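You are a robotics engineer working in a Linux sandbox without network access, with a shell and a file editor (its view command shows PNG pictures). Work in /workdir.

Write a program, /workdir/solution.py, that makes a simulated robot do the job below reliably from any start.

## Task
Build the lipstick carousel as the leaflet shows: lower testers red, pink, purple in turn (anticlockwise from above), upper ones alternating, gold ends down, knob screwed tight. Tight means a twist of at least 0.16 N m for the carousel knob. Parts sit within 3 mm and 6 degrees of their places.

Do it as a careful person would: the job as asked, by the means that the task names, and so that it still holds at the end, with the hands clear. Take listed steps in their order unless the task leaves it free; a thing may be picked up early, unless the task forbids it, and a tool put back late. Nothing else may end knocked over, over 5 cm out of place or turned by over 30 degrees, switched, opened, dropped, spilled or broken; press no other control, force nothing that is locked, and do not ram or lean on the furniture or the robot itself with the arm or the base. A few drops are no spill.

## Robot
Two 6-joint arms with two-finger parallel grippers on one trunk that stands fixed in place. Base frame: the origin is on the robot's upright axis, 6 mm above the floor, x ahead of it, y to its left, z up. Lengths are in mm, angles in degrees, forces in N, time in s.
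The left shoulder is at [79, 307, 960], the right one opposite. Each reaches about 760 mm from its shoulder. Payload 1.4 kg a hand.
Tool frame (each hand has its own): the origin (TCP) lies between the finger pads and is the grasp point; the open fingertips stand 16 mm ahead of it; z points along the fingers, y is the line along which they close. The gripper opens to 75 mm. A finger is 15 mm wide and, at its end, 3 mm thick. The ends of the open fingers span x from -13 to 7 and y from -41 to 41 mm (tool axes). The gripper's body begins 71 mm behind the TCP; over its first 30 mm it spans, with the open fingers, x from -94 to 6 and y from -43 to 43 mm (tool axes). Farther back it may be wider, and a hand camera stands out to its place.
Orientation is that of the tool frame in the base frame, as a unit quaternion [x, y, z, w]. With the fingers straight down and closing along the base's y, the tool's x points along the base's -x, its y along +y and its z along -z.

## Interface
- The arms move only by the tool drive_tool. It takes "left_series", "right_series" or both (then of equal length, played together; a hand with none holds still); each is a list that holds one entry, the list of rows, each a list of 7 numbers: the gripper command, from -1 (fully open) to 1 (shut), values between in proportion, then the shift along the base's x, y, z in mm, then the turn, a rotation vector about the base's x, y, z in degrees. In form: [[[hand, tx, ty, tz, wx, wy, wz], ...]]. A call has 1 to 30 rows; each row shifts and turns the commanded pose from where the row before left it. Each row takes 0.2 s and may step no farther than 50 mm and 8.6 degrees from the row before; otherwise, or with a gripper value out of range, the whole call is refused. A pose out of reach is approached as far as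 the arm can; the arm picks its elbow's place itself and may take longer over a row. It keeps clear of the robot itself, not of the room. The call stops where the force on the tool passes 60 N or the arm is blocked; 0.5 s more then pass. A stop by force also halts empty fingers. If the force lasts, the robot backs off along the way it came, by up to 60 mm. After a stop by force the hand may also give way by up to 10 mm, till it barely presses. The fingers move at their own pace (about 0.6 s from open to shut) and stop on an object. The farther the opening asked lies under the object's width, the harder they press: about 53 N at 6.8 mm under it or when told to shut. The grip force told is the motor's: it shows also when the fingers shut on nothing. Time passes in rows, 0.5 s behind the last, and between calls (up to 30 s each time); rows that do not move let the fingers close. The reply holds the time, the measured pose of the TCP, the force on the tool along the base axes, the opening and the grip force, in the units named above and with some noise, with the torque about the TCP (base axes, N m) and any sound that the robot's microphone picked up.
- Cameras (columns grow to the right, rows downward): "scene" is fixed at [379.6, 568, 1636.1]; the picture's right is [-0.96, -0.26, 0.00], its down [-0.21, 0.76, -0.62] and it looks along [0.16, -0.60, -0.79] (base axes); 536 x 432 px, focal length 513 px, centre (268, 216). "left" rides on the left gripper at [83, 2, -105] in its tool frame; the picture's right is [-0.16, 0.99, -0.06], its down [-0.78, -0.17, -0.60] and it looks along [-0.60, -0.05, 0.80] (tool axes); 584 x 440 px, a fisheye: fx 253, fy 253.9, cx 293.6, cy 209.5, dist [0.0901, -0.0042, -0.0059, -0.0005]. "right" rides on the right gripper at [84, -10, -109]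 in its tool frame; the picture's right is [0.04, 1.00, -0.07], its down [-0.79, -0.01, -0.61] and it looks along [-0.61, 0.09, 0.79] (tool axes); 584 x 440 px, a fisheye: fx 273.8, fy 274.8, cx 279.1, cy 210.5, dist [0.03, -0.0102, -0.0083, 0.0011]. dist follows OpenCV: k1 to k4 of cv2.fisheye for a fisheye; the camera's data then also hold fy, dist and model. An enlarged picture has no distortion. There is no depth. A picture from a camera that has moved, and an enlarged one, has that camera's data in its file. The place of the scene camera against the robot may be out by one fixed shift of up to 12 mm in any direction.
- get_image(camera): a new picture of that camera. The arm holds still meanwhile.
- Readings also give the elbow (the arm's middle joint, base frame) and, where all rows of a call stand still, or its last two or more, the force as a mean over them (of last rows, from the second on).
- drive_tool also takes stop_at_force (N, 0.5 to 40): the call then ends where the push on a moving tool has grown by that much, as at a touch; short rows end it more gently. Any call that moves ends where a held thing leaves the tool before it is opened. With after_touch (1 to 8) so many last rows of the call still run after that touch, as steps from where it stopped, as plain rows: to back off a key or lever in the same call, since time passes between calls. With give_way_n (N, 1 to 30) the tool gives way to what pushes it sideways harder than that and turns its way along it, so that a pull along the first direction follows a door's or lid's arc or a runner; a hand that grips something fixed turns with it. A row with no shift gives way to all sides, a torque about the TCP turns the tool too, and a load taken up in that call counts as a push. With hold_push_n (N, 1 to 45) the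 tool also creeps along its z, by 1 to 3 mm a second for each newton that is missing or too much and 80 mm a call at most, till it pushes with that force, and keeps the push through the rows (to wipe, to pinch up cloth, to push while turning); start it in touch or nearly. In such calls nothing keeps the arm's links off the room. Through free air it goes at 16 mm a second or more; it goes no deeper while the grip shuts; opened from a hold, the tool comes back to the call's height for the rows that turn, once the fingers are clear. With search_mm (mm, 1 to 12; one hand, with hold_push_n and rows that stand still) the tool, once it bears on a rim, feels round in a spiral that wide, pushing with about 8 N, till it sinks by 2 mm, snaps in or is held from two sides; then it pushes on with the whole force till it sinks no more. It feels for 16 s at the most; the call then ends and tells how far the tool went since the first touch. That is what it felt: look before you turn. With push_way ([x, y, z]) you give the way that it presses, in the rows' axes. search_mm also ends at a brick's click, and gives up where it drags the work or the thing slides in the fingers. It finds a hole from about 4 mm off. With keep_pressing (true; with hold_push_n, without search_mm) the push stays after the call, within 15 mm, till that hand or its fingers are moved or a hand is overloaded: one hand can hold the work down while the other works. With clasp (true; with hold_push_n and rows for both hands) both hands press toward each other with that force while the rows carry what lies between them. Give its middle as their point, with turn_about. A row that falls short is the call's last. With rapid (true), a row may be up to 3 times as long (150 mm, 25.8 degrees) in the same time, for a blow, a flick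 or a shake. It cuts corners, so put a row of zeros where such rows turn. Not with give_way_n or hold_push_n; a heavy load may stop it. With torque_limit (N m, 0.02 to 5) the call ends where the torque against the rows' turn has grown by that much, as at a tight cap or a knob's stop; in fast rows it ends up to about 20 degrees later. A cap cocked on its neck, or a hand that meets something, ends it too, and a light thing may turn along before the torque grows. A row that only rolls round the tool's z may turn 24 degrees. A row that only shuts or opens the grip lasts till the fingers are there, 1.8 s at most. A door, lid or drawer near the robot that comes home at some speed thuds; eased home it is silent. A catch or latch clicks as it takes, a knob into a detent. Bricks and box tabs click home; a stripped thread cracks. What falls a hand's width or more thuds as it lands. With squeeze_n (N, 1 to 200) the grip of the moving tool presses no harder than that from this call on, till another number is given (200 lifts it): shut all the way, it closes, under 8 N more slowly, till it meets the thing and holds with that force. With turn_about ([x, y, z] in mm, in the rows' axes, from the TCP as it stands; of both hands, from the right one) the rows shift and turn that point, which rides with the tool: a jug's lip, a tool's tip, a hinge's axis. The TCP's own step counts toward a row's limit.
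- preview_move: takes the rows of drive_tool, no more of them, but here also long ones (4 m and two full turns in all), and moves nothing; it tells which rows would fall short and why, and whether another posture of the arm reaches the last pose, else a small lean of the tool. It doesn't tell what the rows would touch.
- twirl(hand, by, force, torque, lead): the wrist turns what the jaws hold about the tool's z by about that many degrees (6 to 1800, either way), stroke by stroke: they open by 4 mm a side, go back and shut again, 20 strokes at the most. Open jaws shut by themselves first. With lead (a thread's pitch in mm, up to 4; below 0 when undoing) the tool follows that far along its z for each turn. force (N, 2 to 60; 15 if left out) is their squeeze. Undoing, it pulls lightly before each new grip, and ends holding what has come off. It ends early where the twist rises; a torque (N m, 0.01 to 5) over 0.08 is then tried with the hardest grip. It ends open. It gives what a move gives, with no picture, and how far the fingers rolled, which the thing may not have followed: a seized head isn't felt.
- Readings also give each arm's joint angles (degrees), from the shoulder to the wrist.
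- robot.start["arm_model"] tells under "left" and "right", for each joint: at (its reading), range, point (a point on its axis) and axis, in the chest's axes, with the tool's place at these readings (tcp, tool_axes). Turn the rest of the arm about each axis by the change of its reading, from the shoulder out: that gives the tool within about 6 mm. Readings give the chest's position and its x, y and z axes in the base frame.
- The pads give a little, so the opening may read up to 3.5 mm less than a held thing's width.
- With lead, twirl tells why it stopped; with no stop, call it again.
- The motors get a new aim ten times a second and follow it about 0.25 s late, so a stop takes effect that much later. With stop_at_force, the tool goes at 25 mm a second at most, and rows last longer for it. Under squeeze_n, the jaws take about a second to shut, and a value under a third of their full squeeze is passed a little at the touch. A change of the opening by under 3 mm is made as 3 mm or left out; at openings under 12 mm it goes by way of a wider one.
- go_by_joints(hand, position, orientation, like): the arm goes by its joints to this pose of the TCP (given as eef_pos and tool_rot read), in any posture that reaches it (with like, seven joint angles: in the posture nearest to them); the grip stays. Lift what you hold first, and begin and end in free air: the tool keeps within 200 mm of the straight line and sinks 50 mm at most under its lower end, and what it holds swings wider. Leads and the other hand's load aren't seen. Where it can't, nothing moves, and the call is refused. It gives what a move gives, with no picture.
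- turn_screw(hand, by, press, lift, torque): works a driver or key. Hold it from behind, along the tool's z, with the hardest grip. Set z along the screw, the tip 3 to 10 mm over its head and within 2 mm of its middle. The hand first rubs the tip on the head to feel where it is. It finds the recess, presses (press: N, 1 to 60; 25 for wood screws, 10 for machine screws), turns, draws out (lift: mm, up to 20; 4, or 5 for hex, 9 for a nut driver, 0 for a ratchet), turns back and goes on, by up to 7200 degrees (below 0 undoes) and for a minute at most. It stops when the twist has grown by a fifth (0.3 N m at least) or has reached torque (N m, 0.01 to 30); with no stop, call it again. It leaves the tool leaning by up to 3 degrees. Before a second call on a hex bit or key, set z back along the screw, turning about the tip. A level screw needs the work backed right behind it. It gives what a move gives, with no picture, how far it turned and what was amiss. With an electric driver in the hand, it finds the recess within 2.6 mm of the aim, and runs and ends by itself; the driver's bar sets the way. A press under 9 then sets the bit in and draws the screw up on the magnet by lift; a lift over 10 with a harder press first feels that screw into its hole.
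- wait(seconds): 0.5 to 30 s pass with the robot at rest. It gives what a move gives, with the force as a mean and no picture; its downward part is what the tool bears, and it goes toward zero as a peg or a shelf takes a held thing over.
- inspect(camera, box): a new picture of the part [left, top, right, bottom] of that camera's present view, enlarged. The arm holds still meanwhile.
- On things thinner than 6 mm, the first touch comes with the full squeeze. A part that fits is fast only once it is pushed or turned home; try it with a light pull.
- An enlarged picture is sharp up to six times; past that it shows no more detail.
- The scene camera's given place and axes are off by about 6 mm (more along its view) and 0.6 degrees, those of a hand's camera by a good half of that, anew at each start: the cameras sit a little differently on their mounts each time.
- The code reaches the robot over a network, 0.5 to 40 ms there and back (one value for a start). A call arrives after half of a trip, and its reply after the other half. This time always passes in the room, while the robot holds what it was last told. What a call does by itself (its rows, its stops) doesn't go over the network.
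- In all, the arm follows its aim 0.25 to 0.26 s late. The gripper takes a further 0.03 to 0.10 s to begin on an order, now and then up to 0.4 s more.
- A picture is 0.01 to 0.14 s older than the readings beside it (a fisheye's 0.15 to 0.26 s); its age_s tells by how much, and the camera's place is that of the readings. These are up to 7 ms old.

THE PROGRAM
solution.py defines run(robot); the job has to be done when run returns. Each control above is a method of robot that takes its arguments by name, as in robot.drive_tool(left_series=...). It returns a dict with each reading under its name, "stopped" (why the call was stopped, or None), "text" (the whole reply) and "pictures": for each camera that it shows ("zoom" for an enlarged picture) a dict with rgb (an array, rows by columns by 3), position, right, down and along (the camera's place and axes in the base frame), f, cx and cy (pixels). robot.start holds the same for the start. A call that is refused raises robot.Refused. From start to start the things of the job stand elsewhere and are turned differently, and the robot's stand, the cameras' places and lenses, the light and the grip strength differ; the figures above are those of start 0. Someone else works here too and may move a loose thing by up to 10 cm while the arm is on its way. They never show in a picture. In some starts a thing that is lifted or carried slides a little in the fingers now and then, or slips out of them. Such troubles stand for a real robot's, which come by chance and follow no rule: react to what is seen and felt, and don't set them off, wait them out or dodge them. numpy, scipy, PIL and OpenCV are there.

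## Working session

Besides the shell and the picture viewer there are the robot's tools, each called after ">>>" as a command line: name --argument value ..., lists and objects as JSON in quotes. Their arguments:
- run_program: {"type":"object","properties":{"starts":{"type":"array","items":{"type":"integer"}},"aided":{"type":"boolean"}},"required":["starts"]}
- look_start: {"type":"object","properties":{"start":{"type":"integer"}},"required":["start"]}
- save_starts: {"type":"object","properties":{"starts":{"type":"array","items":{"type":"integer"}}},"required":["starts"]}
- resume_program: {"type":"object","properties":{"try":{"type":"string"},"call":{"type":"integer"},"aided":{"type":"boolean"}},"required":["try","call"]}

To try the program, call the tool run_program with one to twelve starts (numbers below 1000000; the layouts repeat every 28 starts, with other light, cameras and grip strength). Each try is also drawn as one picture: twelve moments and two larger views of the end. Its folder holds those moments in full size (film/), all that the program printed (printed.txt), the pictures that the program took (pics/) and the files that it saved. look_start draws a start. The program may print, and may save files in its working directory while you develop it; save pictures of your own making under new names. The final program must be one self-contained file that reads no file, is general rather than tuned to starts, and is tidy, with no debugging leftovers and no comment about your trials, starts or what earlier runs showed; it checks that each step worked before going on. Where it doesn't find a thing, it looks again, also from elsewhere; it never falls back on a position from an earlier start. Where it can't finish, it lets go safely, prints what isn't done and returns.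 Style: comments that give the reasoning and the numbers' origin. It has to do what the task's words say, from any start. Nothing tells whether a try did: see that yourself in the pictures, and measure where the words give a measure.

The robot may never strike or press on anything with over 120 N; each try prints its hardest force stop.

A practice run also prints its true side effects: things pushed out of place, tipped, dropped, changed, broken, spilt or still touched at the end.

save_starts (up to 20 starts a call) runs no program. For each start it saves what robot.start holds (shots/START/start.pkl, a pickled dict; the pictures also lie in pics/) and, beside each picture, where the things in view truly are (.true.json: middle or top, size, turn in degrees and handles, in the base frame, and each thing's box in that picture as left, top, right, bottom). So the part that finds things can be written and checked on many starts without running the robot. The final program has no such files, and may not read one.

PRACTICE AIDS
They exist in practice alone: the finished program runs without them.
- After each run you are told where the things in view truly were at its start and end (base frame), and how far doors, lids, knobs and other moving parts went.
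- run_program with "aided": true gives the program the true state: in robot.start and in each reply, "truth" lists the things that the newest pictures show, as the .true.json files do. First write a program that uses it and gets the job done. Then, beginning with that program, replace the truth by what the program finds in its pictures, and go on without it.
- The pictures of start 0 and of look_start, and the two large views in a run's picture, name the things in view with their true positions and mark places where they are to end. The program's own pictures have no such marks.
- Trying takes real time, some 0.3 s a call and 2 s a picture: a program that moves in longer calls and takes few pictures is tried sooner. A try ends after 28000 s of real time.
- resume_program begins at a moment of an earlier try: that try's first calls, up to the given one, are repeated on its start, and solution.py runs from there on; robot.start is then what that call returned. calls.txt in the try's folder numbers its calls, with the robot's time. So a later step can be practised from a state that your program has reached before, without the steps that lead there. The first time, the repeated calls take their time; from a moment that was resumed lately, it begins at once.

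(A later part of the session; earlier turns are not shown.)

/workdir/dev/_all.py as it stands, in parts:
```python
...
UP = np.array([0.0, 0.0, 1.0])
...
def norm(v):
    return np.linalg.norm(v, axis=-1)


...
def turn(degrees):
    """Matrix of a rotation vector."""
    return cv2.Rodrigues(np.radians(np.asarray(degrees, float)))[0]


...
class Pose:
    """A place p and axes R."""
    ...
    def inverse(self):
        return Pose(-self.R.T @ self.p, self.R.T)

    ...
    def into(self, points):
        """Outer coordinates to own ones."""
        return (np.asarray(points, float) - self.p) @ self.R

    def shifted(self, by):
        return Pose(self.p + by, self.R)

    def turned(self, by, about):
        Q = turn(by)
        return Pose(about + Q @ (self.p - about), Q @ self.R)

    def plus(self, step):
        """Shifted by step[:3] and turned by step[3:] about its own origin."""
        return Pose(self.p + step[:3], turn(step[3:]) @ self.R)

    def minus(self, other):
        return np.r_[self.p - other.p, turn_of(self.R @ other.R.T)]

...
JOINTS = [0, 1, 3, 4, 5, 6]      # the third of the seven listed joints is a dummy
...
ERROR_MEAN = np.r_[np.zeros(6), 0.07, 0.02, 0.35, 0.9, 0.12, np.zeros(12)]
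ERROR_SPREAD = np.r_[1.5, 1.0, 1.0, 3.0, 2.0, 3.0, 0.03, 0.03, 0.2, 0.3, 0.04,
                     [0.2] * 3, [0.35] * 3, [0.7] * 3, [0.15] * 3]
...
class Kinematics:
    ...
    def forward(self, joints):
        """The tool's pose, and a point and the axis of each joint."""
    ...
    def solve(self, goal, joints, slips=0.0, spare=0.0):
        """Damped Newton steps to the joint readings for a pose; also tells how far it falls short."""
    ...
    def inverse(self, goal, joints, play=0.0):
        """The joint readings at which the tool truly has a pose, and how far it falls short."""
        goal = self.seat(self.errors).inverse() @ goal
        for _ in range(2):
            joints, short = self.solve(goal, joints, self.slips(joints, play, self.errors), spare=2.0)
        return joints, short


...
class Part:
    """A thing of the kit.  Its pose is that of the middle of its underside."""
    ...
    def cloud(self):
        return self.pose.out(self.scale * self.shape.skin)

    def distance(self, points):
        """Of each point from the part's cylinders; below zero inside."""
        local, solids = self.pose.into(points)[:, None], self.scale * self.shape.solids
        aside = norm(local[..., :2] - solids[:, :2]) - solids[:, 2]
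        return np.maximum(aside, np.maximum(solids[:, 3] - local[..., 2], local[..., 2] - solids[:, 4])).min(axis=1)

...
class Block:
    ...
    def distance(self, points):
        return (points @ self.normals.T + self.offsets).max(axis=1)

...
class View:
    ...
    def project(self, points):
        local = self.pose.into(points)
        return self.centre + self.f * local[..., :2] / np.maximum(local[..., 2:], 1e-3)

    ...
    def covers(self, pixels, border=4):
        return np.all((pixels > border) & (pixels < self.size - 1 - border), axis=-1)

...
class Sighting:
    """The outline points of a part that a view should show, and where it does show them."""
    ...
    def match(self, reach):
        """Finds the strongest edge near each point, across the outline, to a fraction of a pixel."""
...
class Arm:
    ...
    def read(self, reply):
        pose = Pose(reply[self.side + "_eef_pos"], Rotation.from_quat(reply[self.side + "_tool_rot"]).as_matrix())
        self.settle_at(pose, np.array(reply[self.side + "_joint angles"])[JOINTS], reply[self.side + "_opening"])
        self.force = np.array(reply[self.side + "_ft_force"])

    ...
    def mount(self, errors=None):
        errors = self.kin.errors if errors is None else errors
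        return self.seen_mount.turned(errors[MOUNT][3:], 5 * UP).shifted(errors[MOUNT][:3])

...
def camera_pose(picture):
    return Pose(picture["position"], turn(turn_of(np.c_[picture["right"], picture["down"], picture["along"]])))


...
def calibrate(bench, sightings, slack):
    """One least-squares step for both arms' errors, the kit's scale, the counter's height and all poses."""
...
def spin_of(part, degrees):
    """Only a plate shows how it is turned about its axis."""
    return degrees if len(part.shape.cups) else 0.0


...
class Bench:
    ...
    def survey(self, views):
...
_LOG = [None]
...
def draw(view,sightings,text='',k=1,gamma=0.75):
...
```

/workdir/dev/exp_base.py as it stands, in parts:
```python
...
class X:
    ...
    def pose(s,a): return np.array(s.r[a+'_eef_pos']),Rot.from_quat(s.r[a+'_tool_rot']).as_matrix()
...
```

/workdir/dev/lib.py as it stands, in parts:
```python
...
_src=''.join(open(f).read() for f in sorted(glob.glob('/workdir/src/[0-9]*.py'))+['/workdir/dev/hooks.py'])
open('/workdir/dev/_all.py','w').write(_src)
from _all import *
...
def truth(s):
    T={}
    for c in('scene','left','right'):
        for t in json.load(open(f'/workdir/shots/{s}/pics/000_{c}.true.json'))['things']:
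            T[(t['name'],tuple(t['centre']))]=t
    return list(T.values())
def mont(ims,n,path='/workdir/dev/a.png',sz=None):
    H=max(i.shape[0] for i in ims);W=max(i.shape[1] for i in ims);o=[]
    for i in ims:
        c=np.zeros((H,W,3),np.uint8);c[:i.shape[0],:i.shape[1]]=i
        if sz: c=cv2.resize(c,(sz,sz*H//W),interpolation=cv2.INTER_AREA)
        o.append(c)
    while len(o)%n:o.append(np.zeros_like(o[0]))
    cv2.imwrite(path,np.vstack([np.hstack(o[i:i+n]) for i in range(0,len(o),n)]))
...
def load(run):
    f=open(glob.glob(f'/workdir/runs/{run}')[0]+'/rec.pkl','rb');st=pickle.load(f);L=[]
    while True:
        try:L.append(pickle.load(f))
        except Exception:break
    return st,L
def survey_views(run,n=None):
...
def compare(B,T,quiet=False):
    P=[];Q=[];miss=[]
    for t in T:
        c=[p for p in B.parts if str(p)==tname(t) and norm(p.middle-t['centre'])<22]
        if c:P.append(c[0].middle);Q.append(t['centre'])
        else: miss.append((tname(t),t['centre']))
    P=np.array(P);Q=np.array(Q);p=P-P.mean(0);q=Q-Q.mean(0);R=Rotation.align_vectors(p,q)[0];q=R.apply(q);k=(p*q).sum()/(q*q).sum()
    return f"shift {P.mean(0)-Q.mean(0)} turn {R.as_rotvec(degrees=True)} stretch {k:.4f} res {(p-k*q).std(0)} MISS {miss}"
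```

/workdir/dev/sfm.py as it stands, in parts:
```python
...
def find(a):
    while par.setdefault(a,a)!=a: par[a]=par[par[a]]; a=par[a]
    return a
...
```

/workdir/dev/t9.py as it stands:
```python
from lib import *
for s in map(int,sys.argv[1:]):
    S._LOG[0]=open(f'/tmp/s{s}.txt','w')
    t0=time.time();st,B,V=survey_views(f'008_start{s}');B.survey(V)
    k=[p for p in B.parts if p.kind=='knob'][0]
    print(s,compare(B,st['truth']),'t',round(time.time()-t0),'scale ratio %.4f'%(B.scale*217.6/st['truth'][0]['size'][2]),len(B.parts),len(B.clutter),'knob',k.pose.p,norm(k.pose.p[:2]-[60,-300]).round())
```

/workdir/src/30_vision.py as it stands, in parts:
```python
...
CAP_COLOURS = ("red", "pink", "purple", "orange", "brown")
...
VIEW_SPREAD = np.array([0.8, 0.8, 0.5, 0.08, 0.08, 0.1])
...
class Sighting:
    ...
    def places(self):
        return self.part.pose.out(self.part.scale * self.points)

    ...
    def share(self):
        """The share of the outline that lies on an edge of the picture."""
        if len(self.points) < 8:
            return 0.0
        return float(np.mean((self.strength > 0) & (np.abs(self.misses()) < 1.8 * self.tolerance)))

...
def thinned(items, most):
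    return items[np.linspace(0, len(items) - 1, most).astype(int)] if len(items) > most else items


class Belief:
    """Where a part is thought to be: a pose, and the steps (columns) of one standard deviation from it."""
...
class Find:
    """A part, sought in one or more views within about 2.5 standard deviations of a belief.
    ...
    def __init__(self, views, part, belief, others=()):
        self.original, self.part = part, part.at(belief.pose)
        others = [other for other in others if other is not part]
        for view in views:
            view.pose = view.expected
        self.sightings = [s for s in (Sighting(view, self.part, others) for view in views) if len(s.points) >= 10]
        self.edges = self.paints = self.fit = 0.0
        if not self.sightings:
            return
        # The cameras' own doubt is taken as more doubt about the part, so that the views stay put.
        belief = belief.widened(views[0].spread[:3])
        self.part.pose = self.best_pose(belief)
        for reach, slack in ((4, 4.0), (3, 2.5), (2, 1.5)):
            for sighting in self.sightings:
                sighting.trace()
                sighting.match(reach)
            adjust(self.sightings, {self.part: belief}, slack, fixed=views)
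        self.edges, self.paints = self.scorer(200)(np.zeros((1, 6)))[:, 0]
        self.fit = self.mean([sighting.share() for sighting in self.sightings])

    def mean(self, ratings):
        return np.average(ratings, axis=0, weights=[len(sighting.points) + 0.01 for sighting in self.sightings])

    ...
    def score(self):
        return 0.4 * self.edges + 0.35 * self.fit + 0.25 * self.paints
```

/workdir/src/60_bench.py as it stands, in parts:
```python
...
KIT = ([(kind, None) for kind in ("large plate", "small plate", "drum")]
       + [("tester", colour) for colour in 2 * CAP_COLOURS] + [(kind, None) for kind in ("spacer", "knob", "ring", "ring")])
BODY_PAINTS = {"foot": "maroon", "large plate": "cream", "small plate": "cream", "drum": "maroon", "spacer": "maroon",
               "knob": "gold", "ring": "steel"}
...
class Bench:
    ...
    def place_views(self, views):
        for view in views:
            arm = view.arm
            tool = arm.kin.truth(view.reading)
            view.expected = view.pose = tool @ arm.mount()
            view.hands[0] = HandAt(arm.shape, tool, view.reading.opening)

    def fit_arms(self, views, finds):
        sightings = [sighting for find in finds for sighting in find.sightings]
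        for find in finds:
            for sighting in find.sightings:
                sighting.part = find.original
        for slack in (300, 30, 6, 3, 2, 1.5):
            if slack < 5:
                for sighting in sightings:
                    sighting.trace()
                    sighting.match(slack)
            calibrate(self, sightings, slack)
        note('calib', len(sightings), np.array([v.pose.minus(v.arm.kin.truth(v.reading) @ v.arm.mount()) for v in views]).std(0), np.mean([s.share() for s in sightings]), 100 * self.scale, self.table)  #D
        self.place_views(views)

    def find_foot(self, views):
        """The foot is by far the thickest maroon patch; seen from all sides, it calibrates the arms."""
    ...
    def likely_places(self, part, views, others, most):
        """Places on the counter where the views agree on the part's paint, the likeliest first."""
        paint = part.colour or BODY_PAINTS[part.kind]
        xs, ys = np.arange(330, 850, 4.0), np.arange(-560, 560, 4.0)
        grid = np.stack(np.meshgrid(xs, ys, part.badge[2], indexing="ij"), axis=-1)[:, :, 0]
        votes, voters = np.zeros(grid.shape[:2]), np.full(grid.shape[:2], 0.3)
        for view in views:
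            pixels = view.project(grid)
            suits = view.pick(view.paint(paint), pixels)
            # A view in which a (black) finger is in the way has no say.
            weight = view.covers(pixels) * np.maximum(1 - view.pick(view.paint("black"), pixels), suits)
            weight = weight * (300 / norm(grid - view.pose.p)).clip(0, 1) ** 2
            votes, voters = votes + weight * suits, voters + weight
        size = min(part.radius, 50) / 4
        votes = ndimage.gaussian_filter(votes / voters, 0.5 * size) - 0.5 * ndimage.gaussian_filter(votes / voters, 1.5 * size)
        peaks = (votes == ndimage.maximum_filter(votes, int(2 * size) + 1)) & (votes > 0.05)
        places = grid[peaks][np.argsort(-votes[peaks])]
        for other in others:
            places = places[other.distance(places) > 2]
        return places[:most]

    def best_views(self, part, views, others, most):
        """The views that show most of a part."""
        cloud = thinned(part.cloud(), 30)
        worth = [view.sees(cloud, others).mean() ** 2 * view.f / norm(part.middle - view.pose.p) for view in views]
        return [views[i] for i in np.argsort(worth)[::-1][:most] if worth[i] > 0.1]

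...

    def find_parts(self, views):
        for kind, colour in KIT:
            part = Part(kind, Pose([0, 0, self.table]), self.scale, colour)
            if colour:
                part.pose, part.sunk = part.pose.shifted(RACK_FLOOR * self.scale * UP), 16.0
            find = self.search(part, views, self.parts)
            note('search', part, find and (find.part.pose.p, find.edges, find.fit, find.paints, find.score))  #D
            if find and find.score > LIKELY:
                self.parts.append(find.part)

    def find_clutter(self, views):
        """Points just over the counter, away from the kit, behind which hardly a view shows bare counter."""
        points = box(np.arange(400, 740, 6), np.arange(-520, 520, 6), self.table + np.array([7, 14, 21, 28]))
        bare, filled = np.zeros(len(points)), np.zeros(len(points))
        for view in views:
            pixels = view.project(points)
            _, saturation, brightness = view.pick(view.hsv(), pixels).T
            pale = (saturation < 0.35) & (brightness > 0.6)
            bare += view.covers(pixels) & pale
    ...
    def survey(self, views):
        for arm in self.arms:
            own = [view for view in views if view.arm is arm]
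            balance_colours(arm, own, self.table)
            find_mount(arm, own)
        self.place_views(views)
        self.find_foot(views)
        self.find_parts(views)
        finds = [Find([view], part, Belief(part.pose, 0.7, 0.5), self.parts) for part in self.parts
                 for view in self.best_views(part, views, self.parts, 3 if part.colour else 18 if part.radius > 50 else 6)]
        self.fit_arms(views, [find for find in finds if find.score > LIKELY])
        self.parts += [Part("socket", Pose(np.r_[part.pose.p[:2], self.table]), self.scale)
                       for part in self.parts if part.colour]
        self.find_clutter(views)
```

```bash
cd /workdir && python - <<'E'
s=open('src/30_vision.py').read()
s=s.replace("slack, fixed=views)","slack, fixed=views[:1])")
s=s.replace("        self.fit = self.mean([sighting.share() for sighting in self.sightings])\n","        self.fit = self.mean([sighting.share() for sighting in self.sightings])\n        for view in views:\n            view.pose = view.expected\n")
s=s.replace("# The cameras' own doubt is taken as more doubt about the part, so that the views stay put.","# The first camera's own doubt is taken as more doubt about the part, so that this view stays put.")
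open('src/30_vision.py','w').write(s)
s=open('src/60_bench.py').read()
a=s.index("KIT = ");b=s.index("BODY_PAINTS")
s=s[:a]+'''LARGE_PARTS = [(kind, None) for kind in ("large plate", "small plate", "drum")]
SMALL_PARTS = ([("tester", colour) for colour in 2 * CAP_COLOURS]
               + [(kind, None) for kind in ("spacer", "knob", "ring", "ring")])
'''+s[b:]
s=s.replace('''    def find_parts(self, views):
        for kind, colour in KIT:''','''    def find_parts(self, views, wanted):
        """Gives those that it did not find."""
        missing = []
        for kind, colour in wanted:''')
s=s.replace('''                self.parts.append(find.part)
''','''                self.parts.append(find.part)
            else:
                missing.append((kind, colour))
        return missing

    def recalibrate(self, views):
        finds = [Find([view], part, Belief(part.pose, 1.8, 1.2, 0, spin_of(part, 1)), self.parts) for part in self.parts
                 for view in self.best_views(part, views, self.parts, 3 if part.colour else 18 if part.radius > 50 else 6)]
        self.fit_arms(views, [find for find in finds if find.edges > 0.5 and find.fit > 0.55])
''')
a=s.index("        self.find_parts(views)\n");b=s.index('        self.parts += [Part("socket"')
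s=s[:a]+'''        missing = []
        for wanted in (LARGE_PARTS, SMALL_PARTS):
            missing = self.find_parts(views, missing + wanted)
            self.recalibrate(views)
        missing = self.find_parts(views, missing)
'''+s[b:]
s=s.replace("        self.place_views(views)\n\n    def find_foot","        self.last = sightings  #D\n        self.nu = [v.pose.minus(v.arm.kin.truth(v.reading) @ v.arm.mount()) for v in views]  #D\n        self.place_views(views)\n\n    def find_foot")
open('src/60_bench.py','w').write(s)
E
cd dev; sed -i "s/t\['centre'\])<22/t['centre'])<32/" lib.py
cat >> t9.py <<'E'
    print('   outl',[(i,n) for i,n in enumerate(B.nu) if norm(n/VIEW_SPREAD)>3.5])
E
(python t9.py 28 29 30 33 & python t9.py 37 44 52 54; wait); tail -qn1 /tmp/s??.txt; grep -h search /tmp/s??.txt | awk '{print $NF, $2,$3}' | sort | head -20 | tr '\n' ';'
```

```text
28 shift [ 4.79 18.93  1.76] turn [-0.04  0.01  2.45] stretch 0.9987 res [0.42 0.51 0.44] MISS [] t 20 scale ratio 0.9897 28 128 knob [ 659.19 -258.03  736.61] 601.0
   outl [(16, array([ 2.29,  2.  , -1.17, -0.02, -0.06, -0.11]))]
29 shift [-5.47 -6.5   1.84] turn [-0.08 -0.06 -0.97] stretch 1.0022 res [0.55 1.19 0.94] MISS [('spacer', [490.0, 386.0, 775.0])] t 17 scale ratio 0.9928 28 97 knob [690.5  -60.77 751.28] 674.0
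   outl [(0, array([ 1.85,  0.56, -2.19, -0.15, -0.11, -0.3 ])), (5, array([ 1.8 ,  0.21, -3.15, -0.09, -0.06, -0.29])), (8, array([ 1.29, -0.75, -3.63, -0.13, -0.1 , -0.27])), (9, array([-0.43,  1.1 ,  1.58, -0.41,  0.1 , -0.22]))]
30 shift [-12.16  -5.1    0.72] turn [-0.01 -0.05 -0.46] stretch 1.0021 res [0.53 0.48 0.68] MISS [] t 18 scale ratio 0.9916 28 136 knob [ 724.45 -187.87  748.04] 674.0
   outl [(9, array([ 0.68,  0.27,  2.63, -0.02, -0.03,  0.24])), (16, array([-4.17, -3.5 ,  1.25, -0.09,  0.22, -0.16]))]
33 shift [10.23 -2.38  0.89] turn [-0.02  0.14 -0.36] stretch 0.9979 res [0.54 0.56 0.72] MISS [] t 17 scale ratio 0.9860 28 209 knob [ 698.74 -309.54  736.27] 639.0
   outl [(8, array([-0.97, -0.05,  0.71, -0.05, -0.06, -0.33]))]
37 shift [-7.86  9.03  0.68] turn [0.04 0.24 1.08] stretch 1.0062 res [1.16 1.22 1.  ] MISS [] t 22 scale ratio 0.9937 28 123 knob [ 622.93 -271.45  737.93] 564.0
   outl [(7, array([-5.89, -0.46, -1.42, -0.02,  0.28,  0.1 ])), (9, array([ 1.89, -0.29, -1.39, -0.03, -0.06, -0.29]))]
44 shift [ 1.35 14.51 -1.12] turn [0.07 0.11 1.36] stretch 1.0006 res [0.41 0.42 0.59] MISS [] t 20 scale ratio 0.9895 28 337 knob [ 697.76 -147.35  730.87] 656.0
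   outl [(9, array([-0.12,  0.86,  2.59, -0.23,  0.14,  0.03]))]
52 shift [-0.19 -8.53  1.09] turn [-0.    0.07 -0.95] stretch 1.0020 res [0.33 0.77 0.51] MISS [] t 18 scale ratio 0.9951 28 29 knob [ 779.32 -159.89  732.25] 733.0
   outl [(9, array([ 1.71,  0.05,  0.96, -0.17,  0.1 ,  0.1 ])), (10, array([ 1.68,  0.86, -0.09, -0.17,  0.11,  0.1 ]))]
54 shift [ 3.43 -2.63  0.41] turn [ 0.11  0.02 -0.3 ] stretch 1.0008 res [0.6  0.73 0.66] MISS [] t 18 scale ratio 0.9922 28 124 knob [ 736.43 -132.89  733.33] 697.0
   outl [(9, array([ 0.35,  0.02,  2.51, -0.31,  0.22,  0.1 ]))]
 calib 72 [0.80 0.57 0.38 0.04 0.03 0.07] 0.81 100.98 736.44
 calib 55 [0.70 0.50 1.25 0.11 0.05 0.12] 0.82 100.83 751.16
 calib 75 [1.04 0.88 0.68 0.03 0.06 0.10] 0.81 92.05 747.95
 calib 72 [0.56 0.42 0.33 0.03 0.03 0.10] 0.77 104.68 736.28
 calib 60 [1.58 0.40 0.52 0.04 0.08 0.09] 0.82 103.20 737.94
 calib 81 [0.24 0.45 0.62 0.06 0.04 0.05] 0.78 102.31 730.80
 calib 64 [0.61 0.37 0.33 0.06 0.04 0.06] 0.82 101.53 733.68
 calib 72 [0.29 0.47 0.63 0.08 0.06 0.07] 0.79 94.84 733.30
0.52) ring ([731.37;0.53) pink tester;0.53) ring ([700.65;0.55) large plate;0.55) orange tester;0.58) brown tester;0.60) pink tester;0.60) red tester;0.60) ring ([716.53;0.61) brown tester;0.61) brown tester;0.61) red tester;0.61) red tester;0.61) ring ([534.17;0.61) spacer ([515.17;0.62) orange tester;0.62) red tester;0.62) ring ([736.48;0.62) spacer ([446.06;0.63) pink tester;
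```

```bash
cd /workdir/dev; cat /tmp/s29.txt; cat > t10.py <<'E'
from lib import *
S._LOG[0]=False
s=int(sys.argv[1]);st,B,V=survey_views(f'008_start{s}');B.survey(V)
print([round(v.reading.play,1) for v in V])
o=[]
for i in map(int,sys.argv[2:]):
    v=V[i];v.pose=v.expected.plus(B.nu[i]);ss=[Sighting(v,p,B.parts) for p in B.parts if p.kind!='socket']
    for q in ss:q.match(2)
    o.append(draw(v,ss,str(i),k=2)[400:])
mont(o,1)
E
python t10.py 29 5 6
```

```text
 calib 18 [0.21 0.30 0.09 0.03 0.02 0.03] 0.80 100.10 754.24
 calib 18 [0.25 0.35 0.10 0.03 0.02 0.03] 0.83 100.09 753.48
 search large plate ([600.01 268.24 752.17] 0.76 0.71 0.50 0.68)
 search small plate ([412.60 214.99 752.08] 0.77 0.76 0.66 0.74)
 search drum ([599.75 -89.97 751.57] 0.83 0.94 0.69 0.83)
 calib 19 [0.71 0.76 1.27 0.21 0.07 0.21] 0.87 100.85 749.72
 search red tester ([460.23 -139.68 753.83] 0.77 0.79 0.63 0.74)
 search pink tester ([512.50 -205.17 754.32] 0.76 0.83 0.63 0.75)
 search purple tester ([566.36 -272.40 753.73] 0.83 0.77 0.69 0.77)
 search orange tester ([485.83 -171.47 754.17] 0.76 0.82 0.65 0.75)
 search brown tester ([540.00 -237.22 752.85] 0.73 0.85 0.65 0.75)
 search red tester ([501.67 -269.41 756.59] 0.86 0.66 0.85 0.79)
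 search pink tester ([448.87 -202.02 755.45] 0.89 0.90 0.61 0.83)
 search purple tester ([422.65 -168.53 755.50] 0.92 0.79 0.59 0.79)
 search orange tester ([527.89 -303.40 757.75] 0.95 0.89 0.95 0.93)
 search brown tester ([475.07 -233.91 754.59] 0.70 0.65 0.79 0.71)
 search spacer ([515.17 53.78 749.77] 0.37 0.60 1.00 0.61)
 search knob ([690.23 -63.59 750.45] 0.91 0.77 0.86 0.85)
 search ring ([717.95 36.00 749.16] 0.47 0.64 0.97 0.65)
 search ring ([534.17 401.48 749.82] 0.77 0.56 0.42 0.61)
 calib 55 [0.70 0.50 1.25 0.11 0.05 0.12] 0.82 100.83 751.16
[np.float64(-0.7), np.float64(1.0), np.float64(0.9), np.float64(-0.9), np.float64(-0.7), np.float64(-0.2), np.float64(1.0), np.float64(1.0), np.float64(1.0), np.float64(0.9), np.float64(0.7), np.float64(1.0), np.float64(-1.0), np.float64(-1.0), np.float64(-1.0), np.float64(0.3), np.float64(1.0), np.float64(0.8)]
```

View /workdir/dev/a.png

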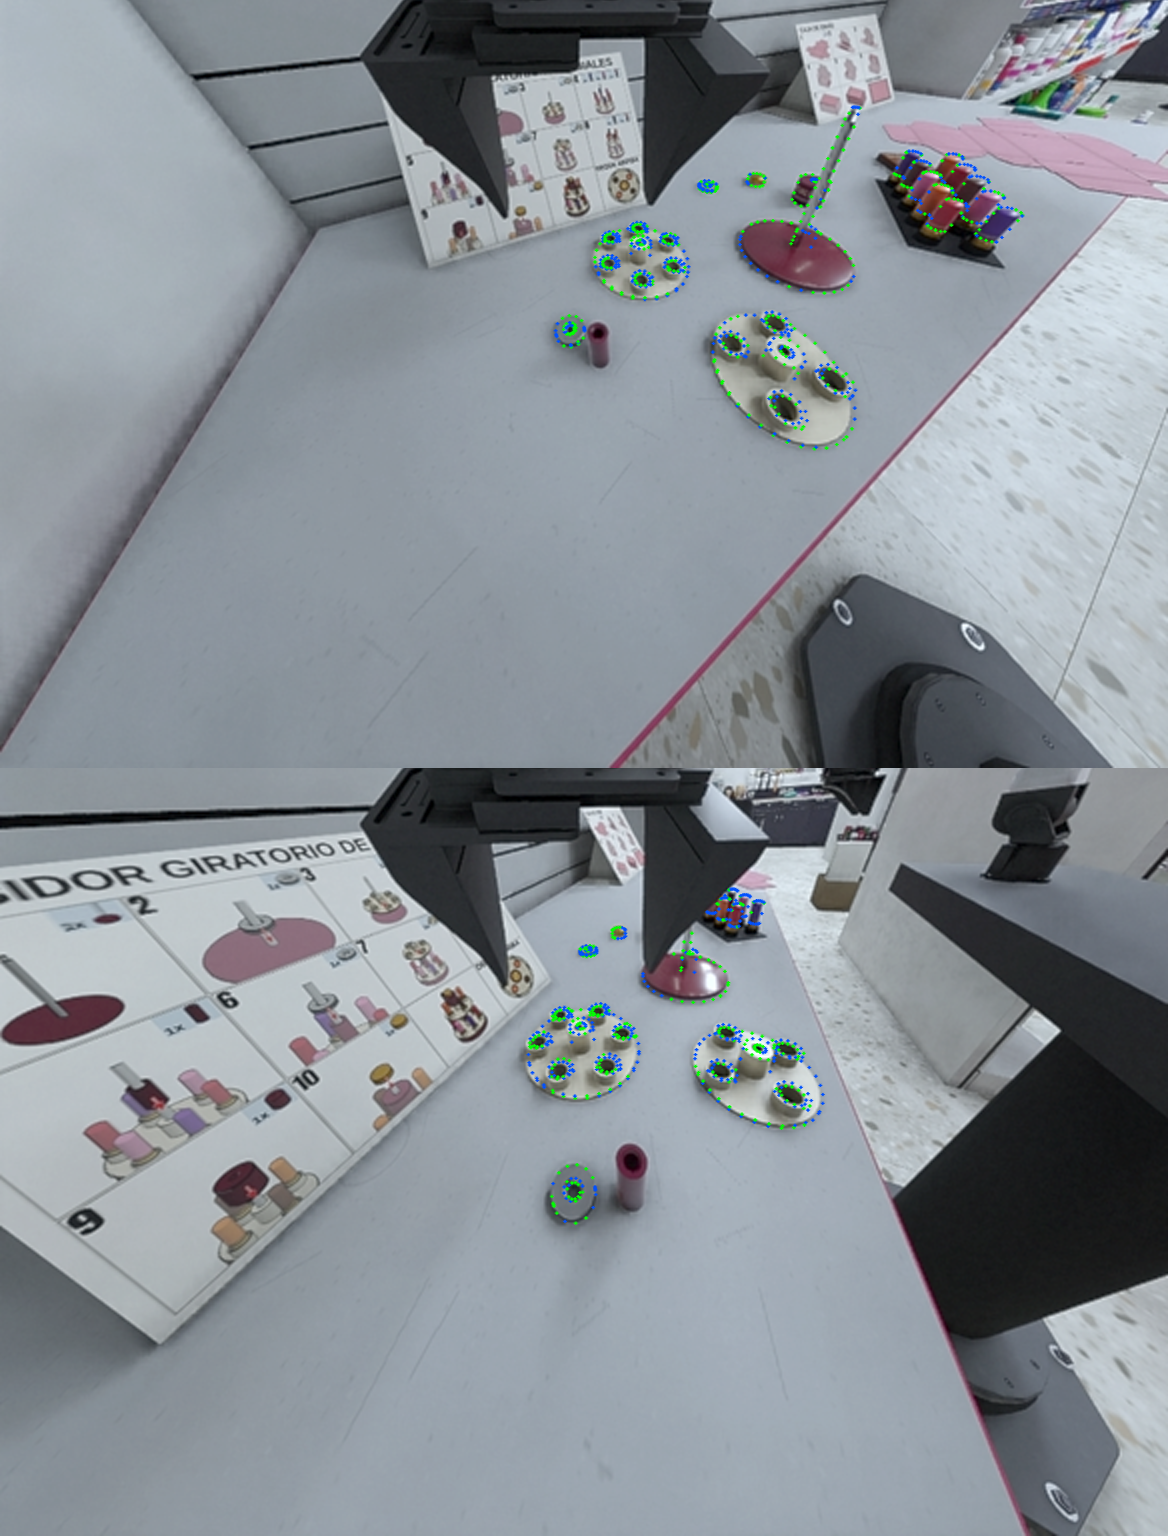

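```bash
cd /workdir && python - <<'E'
s=open('src/30_vision.py').read()
s=s.replace("return 0.4 * self.edges + 0.35 * self.fit + 0.25 * self.paints","return (max(self.edges, 0) ** 2 * self.fit * (0.1 + 0.9 * self.paints)) ** 0.25")
open('src/30_vision.py','w').write(s)
s=open('src/60_bench.py').read()
s=s.replace("        cloud = thinned(part.cloud(), 30)\n","        cloud, others = thinned(part.cloud(), 30), [other for other in others if other is not part]\n")
s=s.replace("            places = places[other.distance(places) > 2]\n","            places = places[other.distance(places - part.badge + part.pose.p + 5 * part.axis) > 2]\n")
open('src/60_bench.py','w').write(s)
E
cd dev
(python t9.py 28 29 30 33 & python t9.py 37 44 52 54; wait); tail -qn1 /tmp/s??.txt; grep -h search /tmp/s??.txt | awk '{print $NF, $2,$3}' | sort | head -12 | tr '\n' ';'
```

```text
28 shift [ 6.16 19.53  0.71] turn [-0.04 -0.01  2.53] stretch 0.9995 res [0.32 0.38 0.5 ] MISS [] t 22 scale ratio 0.9912 28 140 knob [ 661.15 -257.38  735.54] 603.0
   outl [(16, array([ 2.85,  2.06, -1.27, -0.02, -0.03, -0.05]))]
29 shift [-3.87 -6.07 -0.91] turn [-0.07  0.13 -1.  ] stretch 1.0060 res [0.51 0.99 0.88] MISS [] t 21 scale ratio 0.9950 28 67 knob [691.61 -61.23 748.55] 675.0
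   outl [(9, array([ 1.04,  0.65,  1.53, -0.17, -0.  ,  0.08]))]
30 shift [-11.9   -3.96   1.06] turn [-0.04 -0.01 -0.35] stretch 1.0022 res [0.53 0.52 0.62] MISS [] t 22 scale ratio 0.9926 28 140 knob [ 725.53 -186.6   748.16] 675.0
   outl [(16, array([-3.9 , -3.73,  1.47, -0.09,  0.25, -0.2 ]))]
33 shift [10.5  -1.35  1.77] turn [-0.01  0.35 -0.35] stretch 0.9985 res [0.64 0.71 0.67] MISS [] t 23 scale ratio 0.9883 28 197 knob [ 699.71 -308.13  737.  ] 640.0
   outl [(7, array([ 1.43, -1.59, -1.1 ,  0.03,  0.05,  0.1 ])), (8, array([-0.97,  0.15,  1.19, -0.08,  0.02, -0.34]))]
 calib 90 [0.87 0.61 0.40 0.03 0.03 0.07] 0.81 101.13 735.37
 calib 85 [0.33 0.47 0.42 0.06 0.02 0.05] 0.79 101.05 748.43
 calib 95 [0.98 0.93 0.41 0.04 0.07 0.08] 0.82 92.14 748.07
 calib 91 [0.59 0.48 0.41 0.04 0.03 0.11] 0.76 104.92 737.00
 calib 60 [1.58 0.40 0.52 0.04 0.08 0.09] 0.82 103.20 737.94
 calib 81 [0.24 0.45 0.62 0.06 0.04 0.05] 0.78 102.31 730.80
 calib 64 [0.61 0.37 0.33 0.06 0.04 0.06] 0.82 101.53 733.68
 calib 72 [0.29 0.47 0.63 0.08 0.06 0.07] 0.79 94.84 733.30
0.45) ring ([730.95;0.53) pink tester;0.53) red tester;0.53) ring ([700.65;0.55) large plate;0.55) orange tester;0.58) brown tester;0.60) pink tester;0.60) red tester;0.60) ring ([716.53;0.61) pink tester;0.61) red tester;Traceback (most recent call last):
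  File "/workdir/dev/t9.py", line 1, in <module>
    from lib import *
  File "/workdir/dev/lib.py", line 9, in <module>
    np.set_printoptions(precision=2,suppress=True,linewidth=160)
    ^^
NameError: name 'np' is not defined
```

```bash
cd /workdir/dev; python - <<'E'
s=open('lib.py').read()
s=s.replace("open('/workdir/dev/_all.py','w').write(_src)","if open('/workdir/dev/_all.py').read()!=_src:\n    _t='/workdir/dev/_all%d'%os.getpid();open(_t,'w').write(_src);os.replace(_t,'/workdir/dev/_all.py')")
open('lib.py','w').write(s)
E
python t10.py 30 16
```

```text
[np.float64(-0.7), np.float64(0.7), np.float64(1.0), np.float64(-0.8), np.float64(-0.7), np.float64(-1.0), np.float64(0.6), np.float64(0.5), np.float64(1.0), np.float64(-1.0), np.float64(0.9), np.float64(0.9), np.float64(-1.0), np.float64(-1.0), np.float64(-1.0), np.float64(1.0), np.float64(1.0), np.float64(0.9)]
```

View /workdir/dev/a.png

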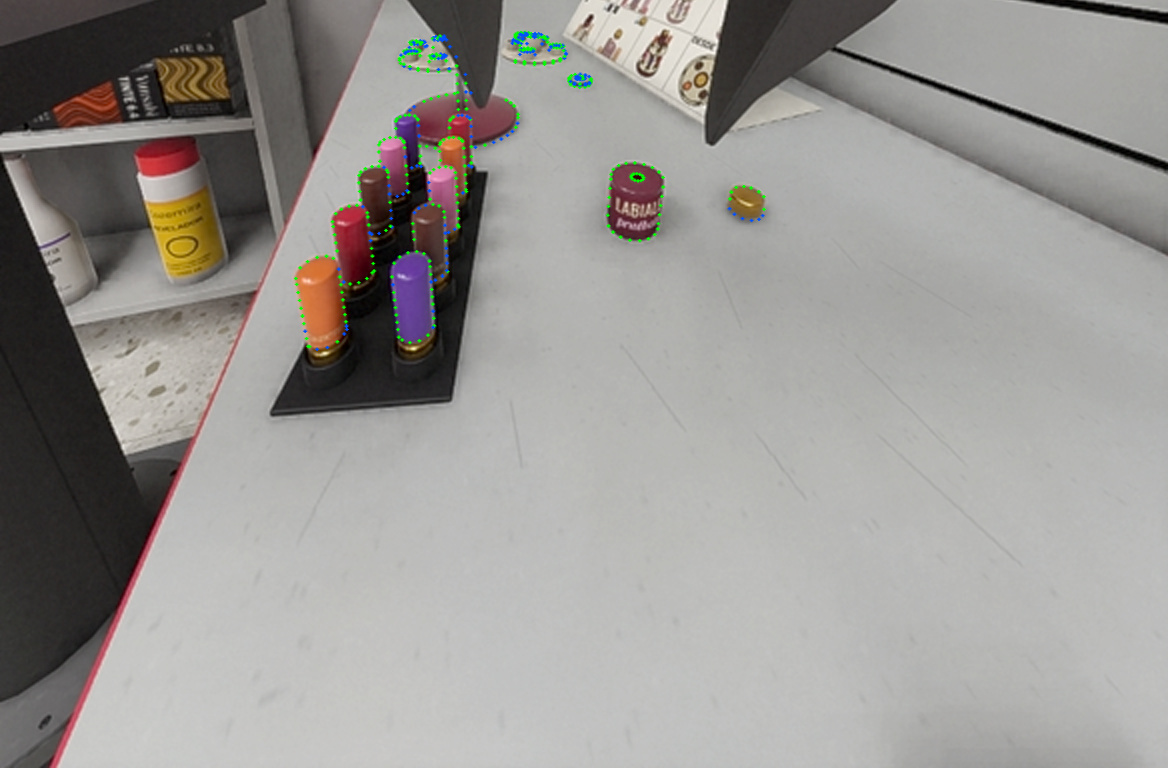

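```bash
cd /workdir/dev; cat > t11.py <<'E'
from lib import *
S._LOG[0]=False
for s in map(int,sys.argv[1:]):
    st,B,V=survey_views(f'008_start{s}');B.survey(V)
    for v,n in zip(V,B.nu): v.pose=v.expected=v.expected.plus(n);v.spread=VIEW_SPREAD*3
    ps=[p for p in B.parts if p.kind!='socket']
    ss=[Sighting(v,p,B.parts) for v in V for p in ps if v.covers(v.project(p.middle),-40) and v.pose.into(p.middle)[2]>50];ss=[q for q in ss if len(q.points)>12]
    for sl in (4,3,3,2,2,1.5,1.5):
        for q in ss:q.match(sl)
        calibrate(B,ss,sl)
    print(s,len(ss),compare(B,st['truth']),B.scale*217.6/st['truth'][0]['size'][2])
    nu=np.array([v.pose.minus(v.arm.kin.truth(v.reading)@v.arm.mount()) for v in V]);print(nu.std(0),nu[7],nu[16])
    pickle.dump([(a.side,a.seen_mount,a.kin,[(v.reading,v.pose) for v in V if v.arm is a]) for a in B.arms],open(f'/tmp/vp{s}.pkl','wb'))
E
(python t11.py 28 29 30 33 & python t11.py 37 44 52 54; wait)
```

```text
28 231 shift [ 5.28 18.14  2.16] turn [0.02 0.02 2.37] stretch 0.9964 res [0.35 0.45 0.32] MISS [] 0.9873193530026572
[1.63 0.72 0.61 0.06 0.08 0.12] [-1.64 -0.76 -0.02  0.02  0.   -0.07] [ 5.2   1.8  -1.4   0.09  0.18  0.17]
29 239 shift [-4.67 -6.66  1.76] turn [-0.02  0.04 -1.08] stretch 1.0020 res [0.36 0.5  0.4 ] MISS [] 0.9895164591843016
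[0.37 0.91 0.36 0.12 0.09 0.09] [-0.48  0.79 -0.45 -0.11  0.14  0.13] [ 0.38 -0.03  0.27  0.02 -0.07  0.01]
30 254 shift [-11.07  -4.67   1.05] turn [ 0.03 -0.   -0.42] stretch 1.0033 res [0.36 0.31 0.25] MISS [] 0.9926876605525843
[1.31 0.85 0.48 0.07 0.07 0.13] [-0.72 -0.85  0.14 -0.01  0.03  0.12] [-4.9  -3.07  1.34 -0.12  0.22 -0.34]
33 231 shift [ 9.56 -2.96  3.84] turn [ 0.05  0.13 -0.51] stretch 0.9963 res [0.72 0.56 0.63] MISS [] 0.9842710779193284
[0.84 0.89 0.67 0.07 0.1  0.13] [ 1.82 -2.3  -1.46 -0.02  0.14  0.12] [-0.32 -0.58  0.12  0.1   0.05 -0.09]
37 247 shift [-8.63  9.45  1.64] turn [ 0.06 -0.01  1.07] stretch 1.0022 res [0.32 0.38 0.39] MISS [] 0.989673589429767
[1.75 0.75 0.76 0.11 0.14 0.09] [-6.37 -0.78 -1.3  -0.07  0.41  0.1 ] [ 0.12 -1.75 -0.05  0.35  0.17 -0.11]
44 243 shift [ 0.89 14.81  0.11] turn [0.12 0.05 1.31] stretch 1.0003 res [0.39 0.38 0.42] MISS [] 0.9889467562786567
[0.56 0.59 0.37 0.07 0.05 0.1 ] [ 0.02  0.07 -0.45 -0.06 -0.02 -0.03] [ 0.54 -0.39  0.57  0.03  0.02 -0.01]
52 256 shift [ 0.49 -7.37  0.12] turn [ 0.06  0.03 -0.82] stretch 1.0013 res [0.33 0.51 0.33] MISS [] 0.9916226477730895
[0.7  0.66 0.59 0.08 0.08 0.11] [-1.36 -1.42 -0.25 -0.02  0.01  0.06] [ 1.   -0.41  0.57  0.13 -0.   -0.09]
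54 250 shift [ 3.93 -1.29  1.42] turn [ 0.13  0.06 -0.21] stretch 1.0009 res [0.47 0.51 0.57] MISS [] 0.9907823690932656
[0.55 0.71 0.56 0.1  0.05 0.1 ] [-0.79 -0.18  0.14 -0.02  0.06  0.01] [ 0.43  0.05  0.94  0.01  0.04 -0.17]
```

```bash
cd /workdir/dev; cat > t12.py <<'E'
from lib import *
for s,side in((28,'right'),(30,'right'),(37,'left')):
    st,L=load(f'008_start{s}');K=Kinematics(st,side);m=K.tool.inverse()@camera_pose(st['pictures'][side])
    D=[d for d in pickle.load(open(f'/tmp/vp{s}.pkl','rb')) if d[0]==side][0];i=0
    print(D[2].errors)
    for n,k,r in L:
        if n=='drive_tool': last=r
        elif k['camera']==side:
            p=Pose(last[side+'_eef_pos'],Rotation.from_quat(last[side+'_tool_rot']).as_matrix());q=np.array(last[side+'_joint angles'])[JOINTS]
            rd,vp=D[3][i];i+=1;e=D[2].errors
            print(K.forward(q)[0].minus(p)[:3],(camera_pose(r['pictures']['zoom'])@m.inverse()).minus(p)[:3],rd.joints.round(),vp.minus(D[2].truth(rd)@D[1].turned(e[14:17],5*UP).shifted(e[11:14])))
E
python t12.py
```

```text
[ 1.89 -0.34 -0.55 -3.09 -0.88  0.89  0.07  0.02  0.32  0.86  0.12  0.02 -0.02 -0.01  0.1  -0.39  0.06 -0.1  -0.01 -0.54  0.12 -0.5   0.02]
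[ 0.03  0.16 -0.38] [ 0.02  0.15 -0.02] [ -7.  -9.  98.  77.  82. -31.] [ 0.89 -0.6   0.86 -0.07  0.1  -0.05]
[0.04 0.05 0.01] [ 0.1   0.16 -0.15] [24. 18. 71. 75. 88. -6.] [-0.72 -0.35 -0.19  0.03 -0.05 -0.02]
[-0.02  0.08  0.07] [-0.1   0.1  -0.21] [ 33.  20.  67.  73. 102.  31.] [-0.5   0.24  0.27 -0.07  0.12 -0.05]
[ 0.37 -0.5   0.48] [ 0.   -0.11 -0.31] [26.  8. 91. 41. 98.  9.] [-0.72  0.63  0.3  -0.06 -0.02 -0.09]
[-0.13  0.18 -0.  ] [ 0.13 -0.16 -0.05] [ 10.  18.  71.  70. 101.  28.] [-1.06 -0.74 -0.24  0.08 -0.04  0.1 ]
[-0.01  0.02 -0.39] [ 0.25 -0.16 -0.12] [-15.  20.  75.  65.  82. -23.] [-0.51 -0.24 -0.67 -0.02 -0.12 -0.01]
[-0.03 -0.25  0.31] [ 0.12  0.03 -0.33] [-13.  38.  58.  70.  68. -61.] [-1.56 -0.54  1.14  0.04 -0.06 -0.15]
[0.07 0.46 0.01] [-0.07  0.26 -0.36] [ -8.  52.  39.  80.  58. -76.] [ 5.2   1.8  -1.4   0.09  0.18  0.17]
[0.23 0.28 0.09] [0.3  0.11 0.01] [ -3.  46.  53.  56.  76. -26.] [-1.23  0.01 -0.13 -0.03 -0.16 -0.04]
[-0.19  0.26  0.1   3.44  1.84  1.02  0.06  0.02  0.3   0.95  0.13 -0.01  0.02 -0.    0.06 -0.23 -0.04 -0.   -0.02 -0.05  0.01 -0.81 -0.  ]
[-0.34  0.08  0.18] [-0.06 -0.18  0.04] [ -7.  -8.  97.  78.  83. -31.] [ 0.26 -0.39 -0.01 -0.04  0.04  0.02]
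[-0.21  0.28  0.15] [-0.29 -0.16 -0.17] [24. 18. 71. 75. 88. -7.] [ 0.02 -0.32 -0.2   0.04 -0.15  0.17]
[-0.28 -0.4   0.5 ] [-0.44 -0.4  -0.05] [ 33.  21.  67.  73. 102.  31.] [-0.08  0.67  0.9  -0.13  0.02  0.11]
[-0.44  0.05 -0.19] [ 0.02 -0.2  -0.15] [26.  8. 91. 41. 97.  9.] [ 0.14  0.66 -0.27 -0.08 -0.03  0.01]
[0.06 0.48 0.63] [-0.51 -0.07 -0.01] [ 10.  18.  71.  70. 100.  28.] [ 0.86  0.35 -0.4   0.08  0.01  0.11]
[-0.12  0.17  0.47] [-0.01 -0.12 -0.15] [-16.  20.  75.  65.  82. -24.] [ 1.1  -0.08 -0.66  0.07 -0.04 -0.04]
[0.01 0.22 0.  ] [0.26 0.1  0.08] [-13.  38.  58.  70.  68. -61.] [ 1.16  0.68 -0.24  0.1  -0.01 -0.02]
[-0.04 -0.03 -0.48] [ 0.26 -0.01 -0.39] [ -8.  52.  40.  80.  58. -76.] [-4.9  -3.07  1.34 -0.12  0.22 -0.34]
[-0.33  0.17  0.26] [-0.12 -0.02 -0.32] [ -3.  46.  52.  56.  77. -25.] [ 0.25  0.53  0.05  0.04 -0.06  0.05]
[-1.26  0.06  0.39  3.5  -0.55 -1.09  0.07  0.02  0.34  0.88  0.12 -0.02 -0.01  0.01  0.03 -0.35  0.04  0.06  0.12  0.18  0.08 -0.66  0.01]
[ 0.52 -0.07 -0.09] [0.08 0.07 0.01] [ -7.  -8.  98.  78.  82. -31.] [ 0.38 -0.19 -0.76  0.02 -0.03  0.13]
[0.17 0.19 0.01] [-0.03 -0.14  0.15] [24. 17. 71. 75. 88. -6.] [ 0.52  1.24 -0.08  0.04 -0.03 -0.07]
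[ 0.19 -0.11  0.08] [-0.24 -0.16  0.37] [ 33.  21.  67.  73. 101.  31.] [ 0.02  0.5  -0.06  0.11 -0.02 -0.1 ]
[0.39 0.25 0.2 ] [-0.03 -0.11  0.19] [26.  8. 91. 41. 98.  8.] [ 1.15  0.47 -0.14  0.11  0.07 -0.21]
[ 0.13  0.4  -0.22] [-0.03  0.19 -0.15] [ 10.  18.  71.  70. 101.  28.] [ 1.28  0.4  -0.01 -0.05 -0.1  -0.06]
[ 0.66 -0.31  0.63] [ 0.2  -0.31  0.11] [-16.  21.  74.  66.  82. -24.] [ 2.27  0.67 -0.47 -0.13 -0.15  0.06]
[0.14 0.14 0.19] [ 0.16 -0.21 -0.15] [-13.  38.  58.  71.  68. -61.] [ 0.75 -0.61  1.84  0.06 -0.24  0.04]
[ 0.42 -0.21  0.17] [ 0.23 -0.03 -0.05] [ -8.  53.  38.  81.  59. -76.] [-6.37 -0.78 -1.3  -0.07  0.41  0.1 ]
[ 0.4  -0.16  0.09] [ 0.19 -0.01  0.22] [ -3.  46.  53.  55.  76. -25.] [-0.85 -0.52  0.61 -0.    0.04  0.  ]
```

```bash
cd /workdir/dev; cat > t13.py <<'E'
from lib import *
tot={}
for s in (28,29,30,33,37,44,52,54):
  for side,m,K,VV in pickle.load(open(f'/tmp/vp{s}.pkl','rb')):
    cam=lambda rd,e:K.truth(rd,e)@m.turned(e[14:17],5*UP).shifted(e[11:14])
    A=[];b=[];X={};sp=np.array([.6,.6,.5,.09,.09,.11])
    for i,(rd,vp) in enumerate(VV):
        c=cam(rd,K.errors);J=np.array([cam(rd,K.errors+.01*e).minus(c)/.01 for e in np.eye(23)]).T
        A.append(J/sp[:,None]);b.append((vp.minus(c)+J@(K.errors-ERROR_MEAN))/sp)
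        T,P,ax=K.forward(rd.joints)
        for j in range(6):
            X.setdefault(f'gain{j+1}',[]).append((J[:,j]*(rd.joints[j]-50)*.03/sp)[:,None])
            X.setdefault(f'only7_j{j+1}',[]).append((J[:,j]*(i==7)*2/sp)[:,None])
            X.setdefault(f'rand_j{j+1}',[]).append(np.outer(J[:,j]*.2/sp,np.eye(9)[i]))
            R=np.eye(3)
            for k in range(j+1):R=R@turn(K.axes[k]*(rd.joints[k]-K.zero[k]))
            X.setdefault(f'link{j+1}',[]).append(np.r_[R*5,np.zeros((3,3))]/sp[:,None])
            X.setdefault(f'bend{j+1}',[]).append(np.r_[np.radians(np.cross(R.T,c.p-P[j])).T,R]*2/sp[:,None])
        X.setdefault('toolboth',[]).append(np.c_[X['link6'][-1]*3,X['bend6'][-1]*2])
    A=np.vstack(A)*np.r_[ERROR_SPREAD[:17],2,2,2,1,1,.3];b=np.concatenate(b)
    def chi(A): return b@np.linalg.solve(A@A.T+np.eye(len(b)),b)
    c0=chi(A);r={k:chi(np.c_[A,np.vstack(x)]) for k,x in X.items()}
    for k in r: tot[k]=tot.get(k,0)+r[k]-c0
    print(s,side,K.errors[:6],round(c0),[(k,round(r[k])) for k in sorted(r,key=r.get)[:4]])
print([(k,round(tot[k])) for k in sorted(tot,key=tot.get)[:12]])
E
python t13.py
```

```text
28 left [-2.42 -0.36  0.42  2.48 -0.39  1.51] 67 [('link4', 51), ('toolboth', 51), ('rand_j6', 53), ('link6', 54)]
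28 right [ 1.89 -0.34 -0.55 -3.09 -0.88  0.89] 138 [('toolboth', 111), ('link6', 114), ('rand_j1', 114), ('only7_j1', 114)]
29 left [ 1.89 -0.73  0.43 -1.    2.29 -1.99] 39 [('rand_j6', 30), ('rand_j1', 30), ('bend1', 32), ('toolboth', 32)]
29 right [-1.02  0.43 -0.24  2.59 -0.72 -2.47] 47 [('rand_j5', 39), ('bend2', 40), ('rand_j4', 41), ('rand_j3', 42)]
30 left [ 0.07 -0.12  0.35  1.67 -0.69  0.77] 28 [('gain6', 22), ('bend5', 22), ('rand_j1', 23), ('rand_j6', 23)]
30 right [-0.19  0.26  0.1   3.44  1.84  1.02] 128 [('only7_j1', 76), ('rand_j1', 81), ('only7_j4', 99), ('rand_j4', 101)]
33 left [ 0.14 -0.84 -0.02 -3.69 -1.58 -2.11] 106 [('rand_j2', 87), ('rand_j1', 88), ('only7_j2', 89), ('link3', 93)]
33 right [-0.89 -0.34 -0.57 -1.54 -1.29  0.15] 46 [('bend2', 38), ('rand_j6', 38), ('bend3', 39), ('rand_j4', 41)]
37 left [-1.26  0.06  0.39  3.5  -0.55 -1.09] 198 [('rand_j3', 112), ('only7_j4', 113), ('only7_j3', 115), ('rand_j4', 116)]
37 right [ 0.76 -0.25 -0.06  1.39  0.02  2.37] 68 [('rand_j2', 52), ('toolboth', 53), ('rand_j1', 57), ('rand_j3', 57)]
44 left [-0.83 -0.12  0.38  1.2   1.53 -3.07] 29 [('rand_j6', 22), ('rand_j1', 25), ('rand_j5', 26), ('toolboth', 26)]
44 right [ 1.24  0.19 -0.27 -1.49 -0.93  0.19] 33 [('toolboth', 27), ('rand_j5', 27), ('bend2', 27), ('rand_j1', 28)]
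52 left [ 0.27 -0.15  0.09 -1.59 -1.34 -0.47] 49 [('bend5', 34), ('link5', 36), ('link4', 38), ('rand_j2', 38)]
52 right [ 0.    0.23 -0.18  0.83  2.55  0.05] 52 [('toolboth', 37), ('link6', 44), ('rand_j2', 44), ('rand_j1', 46)]
54 left [ 0.3  -0.36  0.01 -1.53  0.7   1.67] 30 [('toolboth', 24), ('rand_j4', 24), ('link6', 25), ('rand_j6', 26)]
54 right [ 0.21  0.01 -0.12 -0.65  0.62 -2.55] 45 [('rand_j6', 39), ('rand_j1', 40), ('rand_j2', 41), ('rand_j5', 41)]
[('toolboth', -207), ('rand_j4', -175), ('rand_j1', -166), ('rand_j3', -164), ('rand_j2', -161), ('link6', -160), ('rand_j6', -156), ('only7_j4', -130), ('bend6', -121), ('link2', -112), ('only7_j3', -108), ('only7_j1', -106)]
```

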